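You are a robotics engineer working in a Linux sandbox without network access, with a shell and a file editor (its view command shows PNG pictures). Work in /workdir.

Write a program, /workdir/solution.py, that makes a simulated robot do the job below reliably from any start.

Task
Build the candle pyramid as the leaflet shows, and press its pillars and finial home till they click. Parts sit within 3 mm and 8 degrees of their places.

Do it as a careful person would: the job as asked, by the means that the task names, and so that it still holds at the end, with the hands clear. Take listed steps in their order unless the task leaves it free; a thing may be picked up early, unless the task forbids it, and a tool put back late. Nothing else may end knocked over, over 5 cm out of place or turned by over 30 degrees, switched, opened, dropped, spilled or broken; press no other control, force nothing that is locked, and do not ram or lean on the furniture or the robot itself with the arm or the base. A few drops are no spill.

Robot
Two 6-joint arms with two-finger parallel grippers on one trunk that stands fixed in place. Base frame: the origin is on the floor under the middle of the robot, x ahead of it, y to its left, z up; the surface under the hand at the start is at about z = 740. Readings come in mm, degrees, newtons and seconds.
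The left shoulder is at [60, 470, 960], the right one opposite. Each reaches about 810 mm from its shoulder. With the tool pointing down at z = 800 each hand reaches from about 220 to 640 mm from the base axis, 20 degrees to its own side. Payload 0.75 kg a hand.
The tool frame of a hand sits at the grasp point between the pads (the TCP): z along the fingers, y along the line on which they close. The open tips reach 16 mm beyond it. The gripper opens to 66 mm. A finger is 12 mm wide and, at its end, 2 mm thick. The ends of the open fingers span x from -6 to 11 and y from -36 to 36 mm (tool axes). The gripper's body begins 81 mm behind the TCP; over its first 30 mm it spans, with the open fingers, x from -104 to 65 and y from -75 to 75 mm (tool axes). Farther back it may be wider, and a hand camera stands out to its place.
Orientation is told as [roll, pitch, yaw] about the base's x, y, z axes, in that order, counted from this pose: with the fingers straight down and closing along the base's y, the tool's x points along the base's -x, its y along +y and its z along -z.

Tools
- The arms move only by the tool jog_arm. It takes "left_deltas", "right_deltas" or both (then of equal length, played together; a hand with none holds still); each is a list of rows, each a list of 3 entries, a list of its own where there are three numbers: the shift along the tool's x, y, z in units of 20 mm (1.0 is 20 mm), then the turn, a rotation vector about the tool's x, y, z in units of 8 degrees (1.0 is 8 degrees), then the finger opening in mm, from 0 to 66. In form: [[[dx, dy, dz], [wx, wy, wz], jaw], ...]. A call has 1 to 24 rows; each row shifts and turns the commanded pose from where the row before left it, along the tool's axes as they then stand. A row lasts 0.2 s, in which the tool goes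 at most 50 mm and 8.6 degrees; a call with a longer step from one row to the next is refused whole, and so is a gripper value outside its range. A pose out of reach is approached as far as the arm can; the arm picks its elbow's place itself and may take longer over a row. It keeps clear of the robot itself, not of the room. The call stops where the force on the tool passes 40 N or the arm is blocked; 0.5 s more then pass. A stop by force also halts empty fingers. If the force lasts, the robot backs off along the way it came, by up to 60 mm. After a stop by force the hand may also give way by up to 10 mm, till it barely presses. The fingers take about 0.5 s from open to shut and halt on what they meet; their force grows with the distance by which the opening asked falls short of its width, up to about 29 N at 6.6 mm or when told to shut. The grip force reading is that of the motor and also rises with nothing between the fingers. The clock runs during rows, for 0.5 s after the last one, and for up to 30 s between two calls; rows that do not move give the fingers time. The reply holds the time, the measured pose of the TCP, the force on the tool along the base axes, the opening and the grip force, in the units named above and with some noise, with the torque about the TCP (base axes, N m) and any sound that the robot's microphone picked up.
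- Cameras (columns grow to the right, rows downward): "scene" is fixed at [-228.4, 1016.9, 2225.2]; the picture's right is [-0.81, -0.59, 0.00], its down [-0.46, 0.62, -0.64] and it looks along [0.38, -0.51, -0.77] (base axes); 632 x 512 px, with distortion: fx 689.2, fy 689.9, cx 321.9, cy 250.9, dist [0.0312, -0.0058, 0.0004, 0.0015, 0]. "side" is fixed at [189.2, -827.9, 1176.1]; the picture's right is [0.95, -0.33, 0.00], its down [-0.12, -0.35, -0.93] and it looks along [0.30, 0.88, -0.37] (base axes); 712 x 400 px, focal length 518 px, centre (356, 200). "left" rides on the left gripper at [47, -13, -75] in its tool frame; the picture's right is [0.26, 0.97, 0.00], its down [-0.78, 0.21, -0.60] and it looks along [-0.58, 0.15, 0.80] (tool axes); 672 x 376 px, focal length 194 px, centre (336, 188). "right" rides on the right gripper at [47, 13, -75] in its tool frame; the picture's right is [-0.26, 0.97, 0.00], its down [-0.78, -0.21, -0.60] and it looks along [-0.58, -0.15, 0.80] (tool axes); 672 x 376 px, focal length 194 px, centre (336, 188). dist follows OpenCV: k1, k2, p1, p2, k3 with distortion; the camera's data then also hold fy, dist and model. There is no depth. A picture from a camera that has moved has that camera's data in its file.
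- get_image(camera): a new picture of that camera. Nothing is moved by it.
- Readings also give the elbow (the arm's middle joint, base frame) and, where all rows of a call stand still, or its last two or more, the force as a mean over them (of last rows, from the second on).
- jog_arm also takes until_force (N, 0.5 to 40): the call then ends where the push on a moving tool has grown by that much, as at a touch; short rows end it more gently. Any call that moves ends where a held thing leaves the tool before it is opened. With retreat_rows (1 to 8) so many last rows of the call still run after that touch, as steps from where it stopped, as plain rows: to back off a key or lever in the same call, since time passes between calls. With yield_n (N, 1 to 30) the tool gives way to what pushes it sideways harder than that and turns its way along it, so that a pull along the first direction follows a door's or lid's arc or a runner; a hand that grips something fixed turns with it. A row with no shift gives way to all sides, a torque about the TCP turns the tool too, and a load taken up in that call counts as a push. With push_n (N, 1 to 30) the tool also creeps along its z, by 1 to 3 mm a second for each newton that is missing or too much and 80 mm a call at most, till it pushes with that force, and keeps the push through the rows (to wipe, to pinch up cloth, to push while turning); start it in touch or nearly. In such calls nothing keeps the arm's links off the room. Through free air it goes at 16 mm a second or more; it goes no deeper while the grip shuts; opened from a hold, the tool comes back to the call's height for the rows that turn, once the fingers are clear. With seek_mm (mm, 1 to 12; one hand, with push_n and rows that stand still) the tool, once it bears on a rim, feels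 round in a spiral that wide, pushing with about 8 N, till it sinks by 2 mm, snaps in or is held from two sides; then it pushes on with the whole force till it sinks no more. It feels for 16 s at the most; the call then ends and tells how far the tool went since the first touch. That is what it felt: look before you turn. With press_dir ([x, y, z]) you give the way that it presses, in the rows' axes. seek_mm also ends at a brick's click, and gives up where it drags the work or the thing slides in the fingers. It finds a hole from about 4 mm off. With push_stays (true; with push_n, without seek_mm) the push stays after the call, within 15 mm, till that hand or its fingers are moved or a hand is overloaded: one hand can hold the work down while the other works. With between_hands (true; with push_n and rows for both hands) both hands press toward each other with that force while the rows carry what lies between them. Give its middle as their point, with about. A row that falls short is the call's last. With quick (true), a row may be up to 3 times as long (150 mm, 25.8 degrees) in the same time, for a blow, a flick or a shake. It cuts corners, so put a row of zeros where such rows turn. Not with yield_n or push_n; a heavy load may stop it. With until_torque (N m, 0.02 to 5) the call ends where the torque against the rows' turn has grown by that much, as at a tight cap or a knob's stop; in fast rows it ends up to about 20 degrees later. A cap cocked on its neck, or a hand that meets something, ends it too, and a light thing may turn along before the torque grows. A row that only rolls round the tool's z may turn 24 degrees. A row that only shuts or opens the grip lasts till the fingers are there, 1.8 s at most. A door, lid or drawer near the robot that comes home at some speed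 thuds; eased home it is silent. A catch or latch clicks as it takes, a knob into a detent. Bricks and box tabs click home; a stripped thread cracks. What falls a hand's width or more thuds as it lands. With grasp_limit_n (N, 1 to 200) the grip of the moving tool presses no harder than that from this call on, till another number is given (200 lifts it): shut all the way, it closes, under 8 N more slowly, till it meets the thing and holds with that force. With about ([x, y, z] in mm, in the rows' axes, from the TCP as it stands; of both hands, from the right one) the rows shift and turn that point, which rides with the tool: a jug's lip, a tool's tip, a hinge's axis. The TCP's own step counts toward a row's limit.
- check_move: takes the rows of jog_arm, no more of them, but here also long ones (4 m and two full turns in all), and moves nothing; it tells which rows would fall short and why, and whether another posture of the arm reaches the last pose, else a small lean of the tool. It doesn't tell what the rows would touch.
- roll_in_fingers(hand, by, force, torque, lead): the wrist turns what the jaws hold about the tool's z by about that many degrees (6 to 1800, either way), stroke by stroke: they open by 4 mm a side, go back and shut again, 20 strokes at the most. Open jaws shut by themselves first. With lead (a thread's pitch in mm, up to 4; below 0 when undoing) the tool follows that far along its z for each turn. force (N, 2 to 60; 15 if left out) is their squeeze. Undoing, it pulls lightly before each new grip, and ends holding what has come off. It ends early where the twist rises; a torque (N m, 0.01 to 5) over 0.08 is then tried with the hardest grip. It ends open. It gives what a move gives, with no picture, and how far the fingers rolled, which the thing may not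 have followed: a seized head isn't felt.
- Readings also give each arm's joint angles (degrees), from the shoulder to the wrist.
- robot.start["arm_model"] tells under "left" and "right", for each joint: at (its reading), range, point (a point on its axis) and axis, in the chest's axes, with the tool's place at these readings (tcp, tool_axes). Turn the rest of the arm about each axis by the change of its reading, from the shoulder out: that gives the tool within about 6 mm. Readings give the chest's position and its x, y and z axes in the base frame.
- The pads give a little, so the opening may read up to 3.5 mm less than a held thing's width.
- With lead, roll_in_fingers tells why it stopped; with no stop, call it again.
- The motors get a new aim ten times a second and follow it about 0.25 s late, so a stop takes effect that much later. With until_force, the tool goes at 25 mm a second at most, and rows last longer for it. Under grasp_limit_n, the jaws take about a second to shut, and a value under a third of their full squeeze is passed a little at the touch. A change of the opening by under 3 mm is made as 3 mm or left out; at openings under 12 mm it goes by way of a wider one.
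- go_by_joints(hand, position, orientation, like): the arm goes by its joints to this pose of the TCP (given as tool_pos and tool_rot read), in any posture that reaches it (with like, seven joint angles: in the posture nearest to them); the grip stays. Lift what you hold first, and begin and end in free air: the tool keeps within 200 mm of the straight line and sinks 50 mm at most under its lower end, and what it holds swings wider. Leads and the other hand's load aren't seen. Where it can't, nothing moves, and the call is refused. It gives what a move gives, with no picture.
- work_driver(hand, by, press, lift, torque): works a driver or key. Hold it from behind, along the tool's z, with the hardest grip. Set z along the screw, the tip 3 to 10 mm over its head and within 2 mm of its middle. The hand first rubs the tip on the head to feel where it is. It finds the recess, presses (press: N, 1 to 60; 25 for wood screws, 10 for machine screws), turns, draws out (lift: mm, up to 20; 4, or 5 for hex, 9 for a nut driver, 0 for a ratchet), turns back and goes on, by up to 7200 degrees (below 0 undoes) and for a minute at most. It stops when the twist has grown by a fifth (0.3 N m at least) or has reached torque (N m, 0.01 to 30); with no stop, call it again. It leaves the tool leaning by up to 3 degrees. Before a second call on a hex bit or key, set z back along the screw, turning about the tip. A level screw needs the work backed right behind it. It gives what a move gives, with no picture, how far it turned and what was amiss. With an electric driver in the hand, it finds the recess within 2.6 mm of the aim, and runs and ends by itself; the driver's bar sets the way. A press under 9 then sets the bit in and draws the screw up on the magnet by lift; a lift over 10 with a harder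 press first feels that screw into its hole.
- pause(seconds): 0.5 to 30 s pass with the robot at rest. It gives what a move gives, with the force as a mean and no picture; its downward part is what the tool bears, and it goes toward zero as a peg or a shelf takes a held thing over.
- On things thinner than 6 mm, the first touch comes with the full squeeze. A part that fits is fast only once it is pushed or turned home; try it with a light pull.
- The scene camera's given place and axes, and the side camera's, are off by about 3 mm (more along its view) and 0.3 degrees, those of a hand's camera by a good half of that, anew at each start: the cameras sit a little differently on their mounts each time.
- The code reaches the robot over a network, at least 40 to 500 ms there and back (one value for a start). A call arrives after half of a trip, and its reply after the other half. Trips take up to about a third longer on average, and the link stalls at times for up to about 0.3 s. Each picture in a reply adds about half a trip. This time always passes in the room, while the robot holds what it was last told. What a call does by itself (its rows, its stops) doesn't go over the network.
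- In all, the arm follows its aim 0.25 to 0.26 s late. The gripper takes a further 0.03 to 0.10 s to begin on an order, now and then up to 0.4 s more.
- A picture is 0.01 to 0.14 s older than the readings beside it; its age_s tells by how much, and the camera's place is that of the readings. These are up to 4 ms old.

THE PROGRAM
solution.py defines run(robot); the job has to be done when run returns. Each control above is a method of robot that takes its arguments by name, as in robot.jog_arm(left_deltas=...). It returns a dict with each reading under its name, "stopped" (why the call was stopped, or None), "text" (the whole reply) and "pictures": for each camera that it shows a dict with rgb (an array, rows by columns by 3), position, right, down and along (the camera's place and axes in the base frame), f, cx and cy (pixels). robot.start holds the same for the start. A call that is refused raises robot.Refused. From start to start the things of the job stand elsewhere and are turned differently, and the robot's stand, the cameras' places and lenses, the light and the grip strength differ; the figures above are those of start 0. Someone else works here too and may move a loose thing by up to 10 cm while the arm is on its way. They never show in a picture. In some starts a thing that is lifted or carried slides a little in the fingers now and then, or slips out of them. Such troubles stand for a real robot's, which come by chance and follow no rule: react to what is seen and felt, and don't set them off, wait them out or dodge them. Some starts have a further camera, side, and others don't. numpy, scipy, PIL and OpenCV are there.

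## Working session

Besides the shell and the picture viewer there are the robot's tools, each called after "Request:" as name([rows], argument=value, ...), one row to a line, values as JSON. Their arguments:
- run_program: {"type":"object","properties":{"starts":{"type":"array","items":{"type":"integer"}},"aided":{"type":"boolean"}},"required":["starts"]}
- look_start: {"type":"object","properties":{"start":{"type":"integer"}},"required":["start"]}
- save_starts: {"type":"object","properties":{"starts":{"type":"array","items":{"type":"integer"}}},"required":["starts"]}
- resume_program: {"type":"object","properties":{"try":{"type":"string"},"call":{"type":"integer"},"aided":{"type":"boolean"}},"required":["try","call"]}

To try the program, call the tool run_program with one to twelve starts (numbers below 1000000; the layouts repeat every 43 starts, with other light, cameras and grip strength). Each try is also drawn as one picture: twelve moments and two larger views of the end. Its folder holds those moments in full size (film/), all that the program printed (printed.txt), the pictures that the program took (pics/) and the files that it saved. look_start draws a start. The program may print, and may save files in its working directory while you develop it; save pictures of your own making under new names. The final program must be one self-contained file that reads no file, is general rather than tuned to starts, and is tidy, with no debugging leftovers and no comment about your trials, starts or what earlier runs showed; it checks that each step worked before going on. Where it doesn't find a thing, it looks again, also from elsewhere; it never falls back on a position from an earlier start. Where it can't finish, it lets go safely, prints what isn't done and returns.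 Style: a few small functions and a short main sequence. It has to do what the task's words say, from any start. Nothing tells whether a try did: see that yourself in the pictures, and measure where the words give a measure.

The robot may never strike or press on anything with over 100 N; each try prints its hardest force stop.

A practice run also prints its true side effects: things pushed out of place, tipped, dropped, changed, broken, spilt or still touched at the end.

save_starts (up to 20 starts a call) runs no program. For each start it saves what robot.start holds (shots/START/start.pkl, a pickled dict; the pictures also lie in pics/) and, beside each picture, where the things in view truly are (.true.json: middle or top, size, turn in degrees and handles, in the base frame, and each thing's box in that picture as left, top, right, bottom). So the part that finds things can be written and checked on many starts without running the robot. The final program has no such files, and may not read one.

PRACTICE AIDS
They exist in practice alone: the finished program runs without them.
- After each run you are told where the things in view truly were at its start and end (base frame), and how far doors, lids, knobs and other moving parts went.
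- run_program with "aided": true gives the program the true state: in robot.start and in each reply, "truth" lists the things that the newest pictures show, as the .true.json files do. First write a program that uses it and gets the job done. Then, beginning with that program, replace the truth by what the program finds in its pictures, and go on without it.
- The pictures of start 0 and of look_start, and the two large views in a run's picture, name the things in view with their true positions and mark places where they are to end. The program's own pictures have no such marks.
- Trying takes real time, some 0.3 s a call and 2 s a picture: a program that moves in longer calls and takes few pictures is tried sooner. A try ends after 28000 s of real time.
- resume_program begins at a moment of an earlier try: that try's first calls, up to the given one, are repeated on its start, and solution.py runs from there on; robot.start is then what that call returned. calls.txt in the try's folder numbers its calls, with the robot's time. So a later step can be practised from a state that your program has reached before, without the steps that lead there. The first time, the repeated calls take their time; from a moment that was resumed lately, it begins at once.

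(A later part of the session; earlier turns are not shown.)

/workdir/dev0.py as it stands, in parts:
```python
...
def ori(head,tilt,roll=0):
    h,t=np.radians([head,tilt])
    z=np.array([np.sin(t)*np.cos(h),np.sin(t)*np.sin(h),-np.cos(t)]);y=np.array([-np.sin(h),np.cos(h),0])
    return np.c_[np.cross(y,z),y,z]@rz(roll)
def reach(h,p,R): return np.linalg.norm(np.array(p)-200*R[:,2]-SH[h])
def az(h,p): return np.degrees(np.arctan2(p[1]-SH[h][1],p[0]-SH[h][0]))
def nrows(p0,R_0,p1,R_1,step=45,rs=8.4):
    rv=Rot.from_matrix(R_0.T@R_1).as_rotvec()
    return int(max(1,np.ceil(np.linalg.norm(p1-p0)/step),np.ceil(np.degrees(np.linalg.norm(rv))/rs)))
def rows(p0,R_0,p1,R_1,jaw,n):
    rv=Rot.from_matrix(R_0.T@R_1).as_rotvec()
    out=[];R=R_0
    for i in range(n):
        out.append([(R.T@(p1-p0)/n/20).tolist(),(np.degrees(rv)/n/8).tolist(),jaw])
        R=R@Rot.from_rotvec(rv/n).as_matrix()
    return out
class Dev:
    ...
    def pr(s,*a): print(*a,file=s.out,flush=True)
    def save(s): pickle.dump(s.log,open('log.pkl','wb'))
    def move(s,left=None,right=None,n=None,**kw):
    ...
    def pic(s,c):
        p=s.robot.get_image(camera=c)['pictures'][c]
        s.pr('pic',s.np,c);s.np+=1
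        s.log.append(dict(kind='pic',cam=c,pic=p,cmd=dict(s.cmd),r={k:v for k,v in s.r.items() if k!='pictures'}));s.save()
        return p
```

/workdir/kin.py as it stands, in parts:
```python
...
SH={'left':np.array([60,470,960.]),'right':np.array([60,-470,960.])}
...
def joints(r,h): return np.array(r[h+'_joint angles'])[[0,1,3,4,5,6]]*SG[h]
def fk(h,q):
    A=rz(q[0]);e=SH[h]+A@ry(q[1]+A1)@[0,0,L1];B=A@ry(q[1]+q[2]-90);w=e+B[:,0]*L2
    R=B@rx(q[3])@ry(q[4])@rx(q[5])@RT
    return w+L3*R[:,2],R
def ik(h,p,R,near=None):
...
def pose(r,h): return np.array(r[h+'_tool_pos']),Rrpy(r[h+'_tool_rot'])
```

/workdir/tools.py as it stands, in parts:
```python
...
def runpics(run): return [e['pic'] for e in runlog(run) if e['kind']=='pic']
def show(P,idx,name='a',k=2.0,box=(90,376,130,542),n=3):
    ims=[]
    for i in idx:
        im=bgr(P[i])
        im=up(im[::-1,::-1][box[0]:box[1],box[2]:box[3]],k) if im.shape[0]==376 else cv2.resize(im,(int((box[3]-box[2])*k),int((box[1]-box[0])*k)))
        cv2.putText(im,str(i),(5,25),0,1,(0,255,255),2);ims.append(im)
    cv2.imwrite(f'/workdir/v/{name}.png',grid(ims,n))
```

View /workdir/v/a.png

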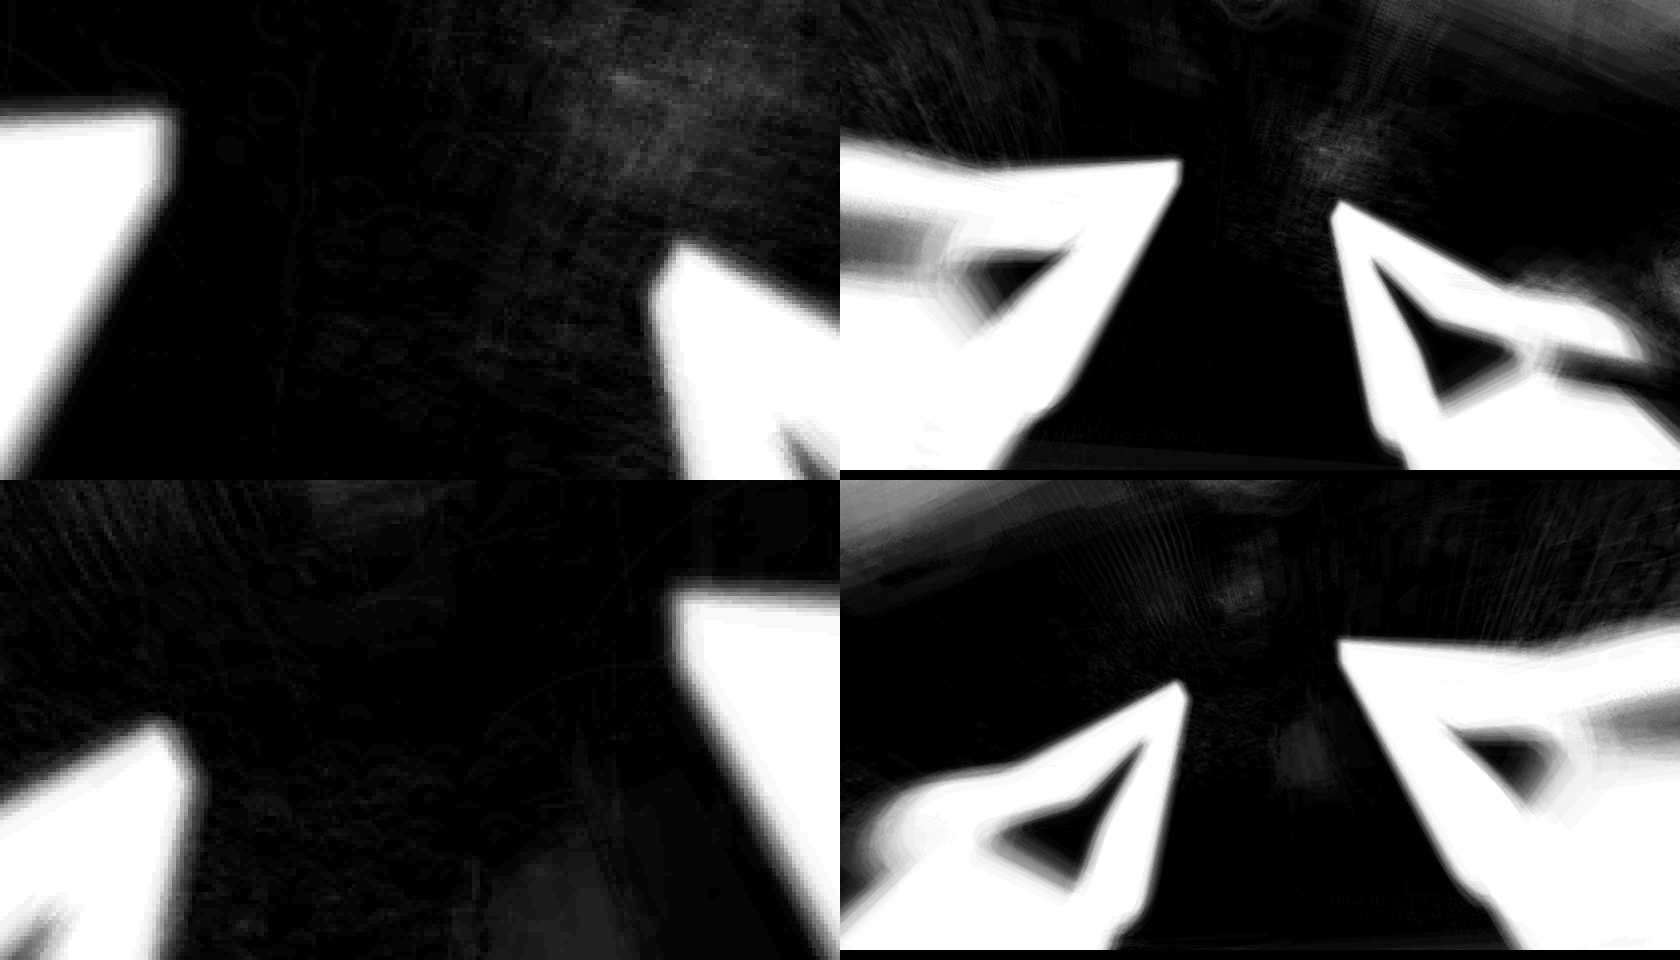

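```bash
cd /workdir; cat >> dev0.py <<'E'
    def jmove(s,T):
        Q={h:(ik(h,*s.cmd[h],joints(s.r,h)),ik(h,np.array(t[0],float),t[1])) for h,t in T.items()}
        for n in range(1,60):
            W={h:[fk(h,a+(b-a)*k/n) for k in range(n+1)] for h,(a,b) in Q.items()}
            if all(nrows(*w[k],*w[k+1])==1 for w in W.values() for k in range(n)): break
        Rw={h:[rows(*w[k],*w[k+1],s.jaw[h],1)[0] for k in range(n)] for h,w in W.items()}
        for k in range(0,n,24): r=s.robot.jog_arm(**{h+'_deltas':Rw[h][k:k+24] for h in T})
        s.r=r
        for h in T: s.cmd[h]=W[h][-1]
        s.pr(r['t'],n,[np.round(pose(r,h)[0]-s.cmd[h][0],1) for h in T],*[l for l in r['text'].split('\n') if not l.startswith(('left_','right_','chest','t:','left joints','right joints'))])
        s.log.append(dict(kind='move',path=W,cmd=dict(s.cmd),r={k:v for k,v in r.items() if k!='pictures'}));s.save()
E
cat > solution.py <<'E'
import sys; sys.path.insert(0,'/workdir')
from dev0 import *
def run(robot):
    D=Dev(robot);rng=np.random.default_rng(D.start)
    if D.start%43==0:
        D.jmove(dict(left=((420,400,1000),ori(10,60)),right=((420,-400,1000),ori(-10,60))))
        for w in (66,50,35,22,10,0):
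            D.jaw=dict(left=w,right=w);D.move(left=D.cmd['left'],right=D.cmd['right'],n=4);D.pic('left');D.pic('right')
        D.jaw=dict(left=30,right=66)
        for h,t in ((-130,0),(-85,0),(-40,0),(5,0),(50,0),(95,0),(-40,40)):
            D.jmove(dict(left=((370,130,930),ori(h,t)),right=((310,-10,1000),ori(65,50))));D.pic('right')
        D.jaw=dict(left=66,right=30)
        for h,t in ((130,0),(85,0),(40,0),(-5,0),(-50,0),(-95,0)):
            D.jmove(dict(right=((370,-100,930),ori(h,t)),left=((310,30,1000),ori(-65,50))));D.pic('left')
        return
    def rnd(h):
        while 1:
            sg=1 if h=='left' else -1
            p=np.array([rng.uniform(330,560),sg*rng.uniform(110,400),rng.uniform(830,920) if h=='left' else rng.uniform(860,950)])
            if h=='right' and p[0]>420: p[2]=max(p[2],925)
            R=ori(az(h,p)+rng.uniform(-70,70),rng.uniform(0,35));q=ik(h,p,R)
            if q is not None and q[4]>20 and reach(h,p,R)<575 and q[2]<140: return p,R
    D.pic('left');D.pic('right')
    for i in range(14):
        D.jmove({h:rnd(h) for h in SH});D.pic('left');D.pic('right')
        for k in range(4):
            T={h:(D.cmd[h][0]+rng.normal(size=3)*[6,6,9],Rot.from_rotvec(rng.normal(size=3)*0.015).as_matrix()@D.cmd[h][1]) for h in SH}
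            D.move(**T,n=int(rng.integers(1,4)))
            if k%2 or i<3: D.pic('left');D.pic('right')
    D.pr('real',time.time()-D.t0)
E
```

```text
(no output)
```

Request:
run_program(starts=[0,3,8,13,24,33])

```text
start 0: the program ran to its end; ended at 51 s after 45 calls; force stops 0; side effects: none; picture: runs/008_start0/film.png
truly, at the start (base frame, mm): pyramid base middle [573.0, 42.0, 755.0], turned -97.0 degrees; turntable middle [372.0, -150.0, 769.0], turned -159.0 degrees; wooden fir middle [365.0, -357.0, 776.0], turned 69.0 degrees; toadstool middle [455.0, -331.0, 770.0], turned 171.0 degrees; snowman middle [429.0, -274.0, 774.0], turned 49.0 degrees; pyramid candle middle [524.0, -136.0, 782.0], turned -86.0 degrees; pyramid candle middle [529.0, -198.0, 782.0], turned -86.0 degrees; pyramid candle middle [534.0, -260.0, 782.0], turned -86.0 degrees; pyramid candle middle [538.0, -322.0, 782.0], turned -86.0 degrees; brass spindle middle [621.0, -319.0, 817.0], turned -86.0 degrees; yoke middle [571.0, 318.0, 761.0], turned -2.0 degrees; rotor hub middle [385.0, 286.0, 762.0], turned -110.0 degrees; vane middle [396.0, 431.0, 766.0], turned -92.0 degrees; vane middle [444.0, 429.0, 766.0], turned -92.0 degrees; vane middle [492.0, 427.0, 766.0], turned -92.0 degrees; vane middle [540.0, 425.0, 766.0], turned -92.0 degrees
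truly, at the end (base frame, mm): pyramid base middle [573.0, 42.0, 755.0], turned -97.0 degrees; turntable middle [372.0, -150.0, 769.0], turned -159.0 degrees; wooden fir middle [365.0, -357.0, 776.0], turned 69.0 degrees; toadstool middle [455.0, -331.0, 770.0], turned 171.0 degrees; snowman middle [429.0, -274.0, 774.0], turned 49.0 degrees; pyramid candle middle [524.0, -136.0, 782.0], turned -86.0 degrees; pyramid candle middle [529.0, -198.0, 782.0], turned -86.0 degrees; pyramid candle middle [534.0, -260.0, 782.0], turned -86.0 degrees; pyramid candle middle [538.0, -322.0, 782.0], turned -86.0 degrees; brass spindle middle [621.0, -319.0, 817.0], turned -86.0 degrees; yoke middle [571.0, 318.0, 761.0], turned -2.0 degrees; rotor hub middle [385.0, 286.0, 762.0], turned -110.0 degrees; vane middle [396.0, 431.0, 766.0], turned -92.0 degrees; vane middle [444.0, 429.0, 766.0], turned -92.0 degrees; vane middle [492.0, 427.0, 766.0], turned -92.0 degrees; vane middle [540.0, 425.0, 766.0], turned -92.0 degrees

start 3: the program ran to its end; ended at 137 s after 168 calls; force stops 0; side effects: none; picture: runs/008_start3/film.png
truly, at the start (base frame, mm): pyramid base middle [490.0, 29.0, 755.0], turned 85.0 degrees; turntable middle [332.0, -176.0, 769.0], turned -116.0 degrees; wooden fir middle [419.0, -202.0, 776.0], turned 175.0 degrees; toadstool middle [430.0, -322.0, 770.0], turned 31.0 degrees; snowman middle [373.0, -301.0, 774.0], turned -26.0 degrees; pyramid candle middle [494.0, -138.0, 782.0], turned -92.0 degrees; pyramid candle middle [492.0, -200.0, 782.0], turned -92.0 degrees; pyramid candle middle [490.0, -262.0, 782.0], turned -92.0 degrees; pyramid candle middle [488.0, -324.0, 782.0], turned -92.0 degrees; brass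 spindle middle [570.0, -331.0, 817.0], turned -92.0 degrees; yoke middle [523.0, 319.0, 761.0], turned -2.0 degrees; rotor hub middle [366.0, 329.0, 762.0], turned -145.0 degrees; vane middle [356.0, 452.0, 754.0], turned -17.0 degrees; vane middle [602.0, 247.0, 751.0], turned 63.0 degrees; vane middle [443.0, 427.0, 766.0], turned -92.0 degrees; vane middle [491.0, 425.0, 766.0], turned -92.0 degrees
truly, at the end (base frame, mm): pyramid base middle [490.0, 29.0, 755.0], turned 85.0 degrees; turntable middle [332.0, -176.0, 769.0], turned -116.0 degrees; wooden fir middle [419.0, -202.0, 776.0], turned 175.0 degrees; toadstool middle [430.0, -322.0, 770.0], turned 31.0 degrees; snowman middle [373.0, -301.0, 774.0], turned -26.0 degrees; pyramid candle middle [494.0, -138.0, 782.0], turned -92.0 degrees; pyramid candle middle [492.0, -200.0, 782.0], turned -92.0 degrees; pyramid candle middle [490.0, -262.0, 782.0], turned -92.0 degrees; pyramid candle middle [488.0, -324.0, 782.0], turned -92.0 degrees; brass spindle middle [570.0, -331.0, 817.0], turned -92.0 degrees; yoke middle [523.0, 319.0, 761.0], turned -2.0 degrees; rotor hub middle [366.0, 329.0, 762.0], turned -145.0 degrees; vane middle [356.0, 452.0, 754.0], turned -17.0 degrees; vane middle [602.0, 247.0, 751.0], turned 63.0 degrees; vane middle [443.0, 427.0, 766.0], turned -92.0 degrees; vane middle [491.0, 425.0, 766.0], turned -92.0 degrees

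start 8: the program ran to its end; ended at 177 s after 168 calls; force stops 0; side effects: none; picture: runs/008_start8/film.png
truly, at the start (base frame, mm): pyramid base middle [489.0, -25.0, 755.0], turned -166.0 degrees; turntable middle [344.0, -238.0, 769.0], turned 2.0 degrees; wooden fir middle [532.0, -302.0, 776.0], turned -4.0 degrees; toadstool middle [439.0, -473.0, 762.0], turned -62.0 degrees; snowman middle [370.0, -369.0, 774.0], turned -71.0 degrees; pyramid candle middle [495.0, -240.0, 782.0], turned -90.0 degrees; pyramid candle middle [495.0, -302.0, 782.0], turned -90.0 degrees; pyramid candle middle [495.0, -364.0, 782.0], turned -90.0 degrees; pyramid candle middle [495.0, -426.0, 782.0], turned -90.0 degrees; brass spindle middle [577.0, -430.0, 817.0], turned -90.0 degrees; yoke middle [520.0, 229.0, 761.0], turned 7.0 degrees; rotor hub middle [329.0, 170.0, 762.0], turned -63.0 degrees; vane middle [328.0, 312.0, 766.0], turned -83.0 degrees; vane middle [376.0, 318.0, 766.0], turned -83.0 degrees; vane middle [424.0, 323.0, 766.0], turned -83.0 degrees; vane middle [471.0, 329.0, 766.0], turned -83.0 degrees
truly, at the end (base frame, mm): pyramid base middle [489.0, -25.0, 755.0], turned -166.0 degrees; turntable middle [344.0, -238.0, 769.0], turned 2.0 degrees; wooden fir middle [532.0, -302.0, 776.0], turned -4.0 degrees; toadstool middle [439.0, -473.0, 762.0], turned -62.0 degrees; snowman middle [370.0, -369.0, 774.0], turned -71.0 degrees; pyramid candle middle [495.0, -240.0, 782.0], turned -90.0 degrees; pyramid candle middle [495.0, -302.0, 782.0], turned -90.0 degrees; pyramid candle middle [495.0, -364.0, 782.0], turned -90.0 degrees; pyramid candle middle [495.0, -426.0, 782.0], turned -90.0 degrees; brass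 spindle middle [577.0, -430.0, 817.0], turned -90.0 degrees; yoke middle [520.0, 229.0, 761.0], turned 7.0 degrees; rotor hub middle [329.0, 170.0, 762.0], turned -63.0 degrees; vane middle [328.0, 312.0, 766.0], turned -83.0 degrees; vane middle [376.0, 318.0, 766.0], turned -83.0 degrees; vane middle [424.0, 323.0, 766.0], turned -83.0 degrees; vane middle [471.0, 329.0, 766.0], turned -83.0 degrees

start 13: the program ran to its end; ended at 120 s after 168 calls; force stops 0; side effects: none; picture: runs/008_start13/film.png
truly, at the start (base frame, mm): pyramid base middle [575.0, 69.0, 755.0], turned -92.0 degrees; turntable middle [382.0, -217.0, 769.0], turned 14.0 degrees; wooden fir middle [647.0, -209.0, 776.0], turned 128.0 degrees; toadstool middle [471.0, -359.0, 770.0], turned -122.0 degrees; snowman middle [482.0, -297.0, 774.0], turned -14.0 degrees; pyramid candle middle [563.0, -146.0, 782.0], turned -94.0 degrees; pyramid candle middle [559.0, -208.0, 782.0], turned -94.0 degrees; pyramid candle middle [555.0, -270.0, 782.0], turned -94.0 degrees; pyramid candle middle [551.0, -332.0, 782.0], turned -94.0 degrees; brass spindle middle [633.0, -341.0, 817.0], turned -94.0 degrees; yoke middle [576.0, 330.0, 761.0], turned -6.0 degrees; rotor hub middle [409.0, 283.0, 762.0], turned -24.0 degrees; vane middle [408.0, 453.0, 766.0], turned -96.0 degrees; vane middle [456.0, 448.0, 766.0], turned -96.0 degrees; vane middle [503.0, 443.0, 766.0], turned -96.0 degrees; vane middle [551.0, 438.0, 766.0], turned -96.0 degrees
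truly, at the end (base frame, mm): pyramid base middle [575.0, 69.0, 755.0], turned -92.0 degrees; turntable middle [382.0, -217.0, 769.0], turned 14.0 degrees; wooden fir middle [647.0, -209.0, 776.0], turned 128.0 degrees; toadstool middle [471.0, -359.0, 770.0], turned -122.0 degrees; snowman middle [482.0, -297.0, 774.0], turned -14.0 degrees; pyramid candle middle [563.0, -146.0, 782.0], turned -94.0 degrees; pyramid candle middle [559.0, -208.0, 782.0], turned -94.0 degrees; pyramid candle middle [555.0, -270.0, 782.0], turned -94.0 degrees; pyramid candle middle [551.0, -332.0, 782.0], turned -94.0 degrees; brass spindle middle [633.0, -341.0, 817.0], turned -94.0 degrees; yoke middle [576.0, 330.0, 761.0], turned -6.0 degrees; rotor hub middle [409.0, 283.0, 762.0], turned -24.0 degrees; vane middle [408.0, 453.0, 766.0], turned -96.0 degrees; vane middle [456.0, 448.0, 766.0], turned -96.0 degrees; vane middle [503.0, 443.0, 766.0], turned -96.0 degrees; vane middle [551.0, 438.0, 766.0], turned -96.0 degrees

start 24: the program ran to its end; ended at 104 s after 168 calls; force stops 0; side effects: none; picture: runs/008_start24/film.png
truly, at the start (base frame, mm): pyramid base middle [527.0, 21.0, 755.0], turned -95.0 degrees; turntable middle [364.0, -192.0, 769.0], turned -135.0 degrees; wooden fir middle [549.0, -234.0, 776.0], turned 180.0 degrees; toadstool middle [408.0, -429.0, 762.0], turned -8.0 degrees; snowman middle [399.0, -309.0, 774.0], turned 32.0 degrees; pyramid candle middle [495.0, -190.0, 782.0], turned -90.0 degrees; pyramid candle middle [495.0, -252.0, 782.0], turned -90.0 degrees; pyramid candle middle [495.0, -314.0, 782.0], turned -90.0 degrees; pyramid candle middle [495.0, -376.0, 782.0], turned -90.0 degrees; brass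 spindle middle [577.0, -380.0, 817.0], turned -90.0 degrees; yoke middle [523.0, 273.0, 761.0], turned 0.0 degrees; rotor hub middle [329.0, 222.0, 762.0], turned 85.0 degrees; vane middle [343.0, 378.0, 766.0], turned -90.0 degrees; vane middle [391.0, 378.0, 766.0], turned -90.0 degrees; vane middle [439.0, 378.0, 766.0], turned -90.0 degrees; vane middle [487.0, 378.0, 766.0], turned -90.0 degrees
truly, at the end (base frame, mm): pyramid base middle [527.0, 21.0, 755.0], turned -95.0 degrees; turntable middle [364.0, -192.0, 769.0], turned -135.0 degrees; wooden fir middle [549.0, -234.0, 776.0], turned 180.0 degrees; toadstool middle [408.0, -429.0, 762.0], turned -8.0 degrees; snowman middle [399.0, -309.0, 774.0], turned 32.0 degrees; pyramid candle middle [495.0, -190.0, 782.0], turned -90.0 degrees; pyramid candle middle [495.0, -252.0, 782.0], turned -90.0 degrees; pyramid candle middle [495.0, -314.0, 782.0], turned -90.0 degrees; pyramid candle middle [495.0, -376.0, 782.0], turned -90.0 degrees; brass spindle middle [577.0, -380.0, 817.0], turned -90.0 degrees; yoke middle [523.0, 273.0, 761.0], turned 0.0 degrees; rotor hub middle [329.0, 222.0, 762.0], turned 85.0 degrees; vane middle [343.0, 378.0, 766.0], turned -90.0 degrees; vane middle [391.0, 378.0, 766.0], turned -90.0 degrees; vane middle [439.0, 378.0, 766.0], turned -90.0 degrees; vane middle [487.0, 378.0, 766.0], turned -90.0 degrees

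start 33: the program ran to its end; ended at 137 s after 168 calls; force stops 0; side effects: none; picture: runs/008_start33/film.png
truly, at the start (base frame, mm): pyramid base middle [575.0, 10.0, 755.0], turned -94.0 degrees; turntable middle [397.0, -210.0, 769.0], turned 113.0 degrees; wooden fir middle [388.0, -413.0, 776.0], turned -110.0 degrees; toadstool middle [474.0, -387.0, 770.0], turned -172.0 degrees; snowman middle [424.0, -337.0, 774.0], turned 84.0 degrees; pyramid candle middle [516.0, -201.0, 782.0], turned -84.0 degrees; pyramid candle middle [523.0, -263.0, 782.0], turned -84.0 degrees; pyramid candle middle [530.0, -324.0, 782.0], turned -84.0 degrees; pyramid candle middle [537.0, -386.0, 782.0], turned -84.0 degrees; brass spindle middle [619.0, -381.0, 817.0], turned -84.0 degrees; yoke middle [570.0, 243.0, 761.0], turned -1.0 degrees; rotor hub middle [378.0, 234.0, 762.0], turned -166.0 degrees; vane middle [393.0, 352.0, 766.0], turned -91.0 degrees; vane middle [441.0, 351.0, 766.0], turned -91.0 degrees; vane middle [489.0, 350.0, 766.0], turned -91.0 degrees; vane middle [537.0, 349.0, 766.0], turned -91.0 degrees
truly, at the end (base frame, mm): pyramid base middle [575.0, 10.0, 755.0], turned -94.0 degrees; turntable middle [397.0, -210.0, 769.0], turned 113.0 degrees; wooden fir middle [388.0, -413.0, 776.0], turned -110.0 degrees; toadstool middle [474.0, -387.0, 770.0], turned -172.0 degrees; snowman middle [424.0, -337.0, 774.0], turned 84.0 degrees; pyramid candle middle [516.0, -201.0, 782.0], turned -84.0 degrees; pyramid candle middle [523.0, -263.0, 782.0], turned -84.0 degrees; pyramid candle middle [530.0, -324.0, 782.0], turned -84.0 degrees; pyramid candle middle [537.0, -386.0, 782.0], turned -84.0 degrees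; brass spindle middle [619.0, -381.0, 817.0], turned -84.0 degrees; yoke middle [570.0, 243.0, 761.0], turned -1.0 degrees; rotor hub middle [378.0, 234.0, 762.0], turned -166.0 degrees; vane middle [393.0, 352.0, 766.0], turned -91.0 degrees; vane middle [441.0, 351.0, 766.0], turned -91.0 degrees; vane middle [489.0, 350.0, 766.0], turned -91.0 degrees; vane middle [537.0, 349.0, 766.0], turned -91.0 degrees
```

```bash
cd /workdir; ls runs; tail -qn1 runs/008*/out.txt; python3 -c "
from tools import *
P=runpics('008_start0');print(len(P))
show(P,[0,1,4,5,8,9,10,11],'a',0.95,(0,376,0,672),n=2)
show(P,range(12,25),'b',1.1,(30,376,120,552),n=4)
"
```

```text
004_start0
005_start0
006_start0
006_start43
006_start86
007_start0
007_start129
007_start172
007_start215
007_start43
007_start86
008_start0
008_start13
008_start24
008_start3
008_start33
008_start8
pic 24 left
real 589.037271976471
real 515.9889826774597
real 683.0816991329193
real 676.5005657672882
real 899.4786641597748
25
```

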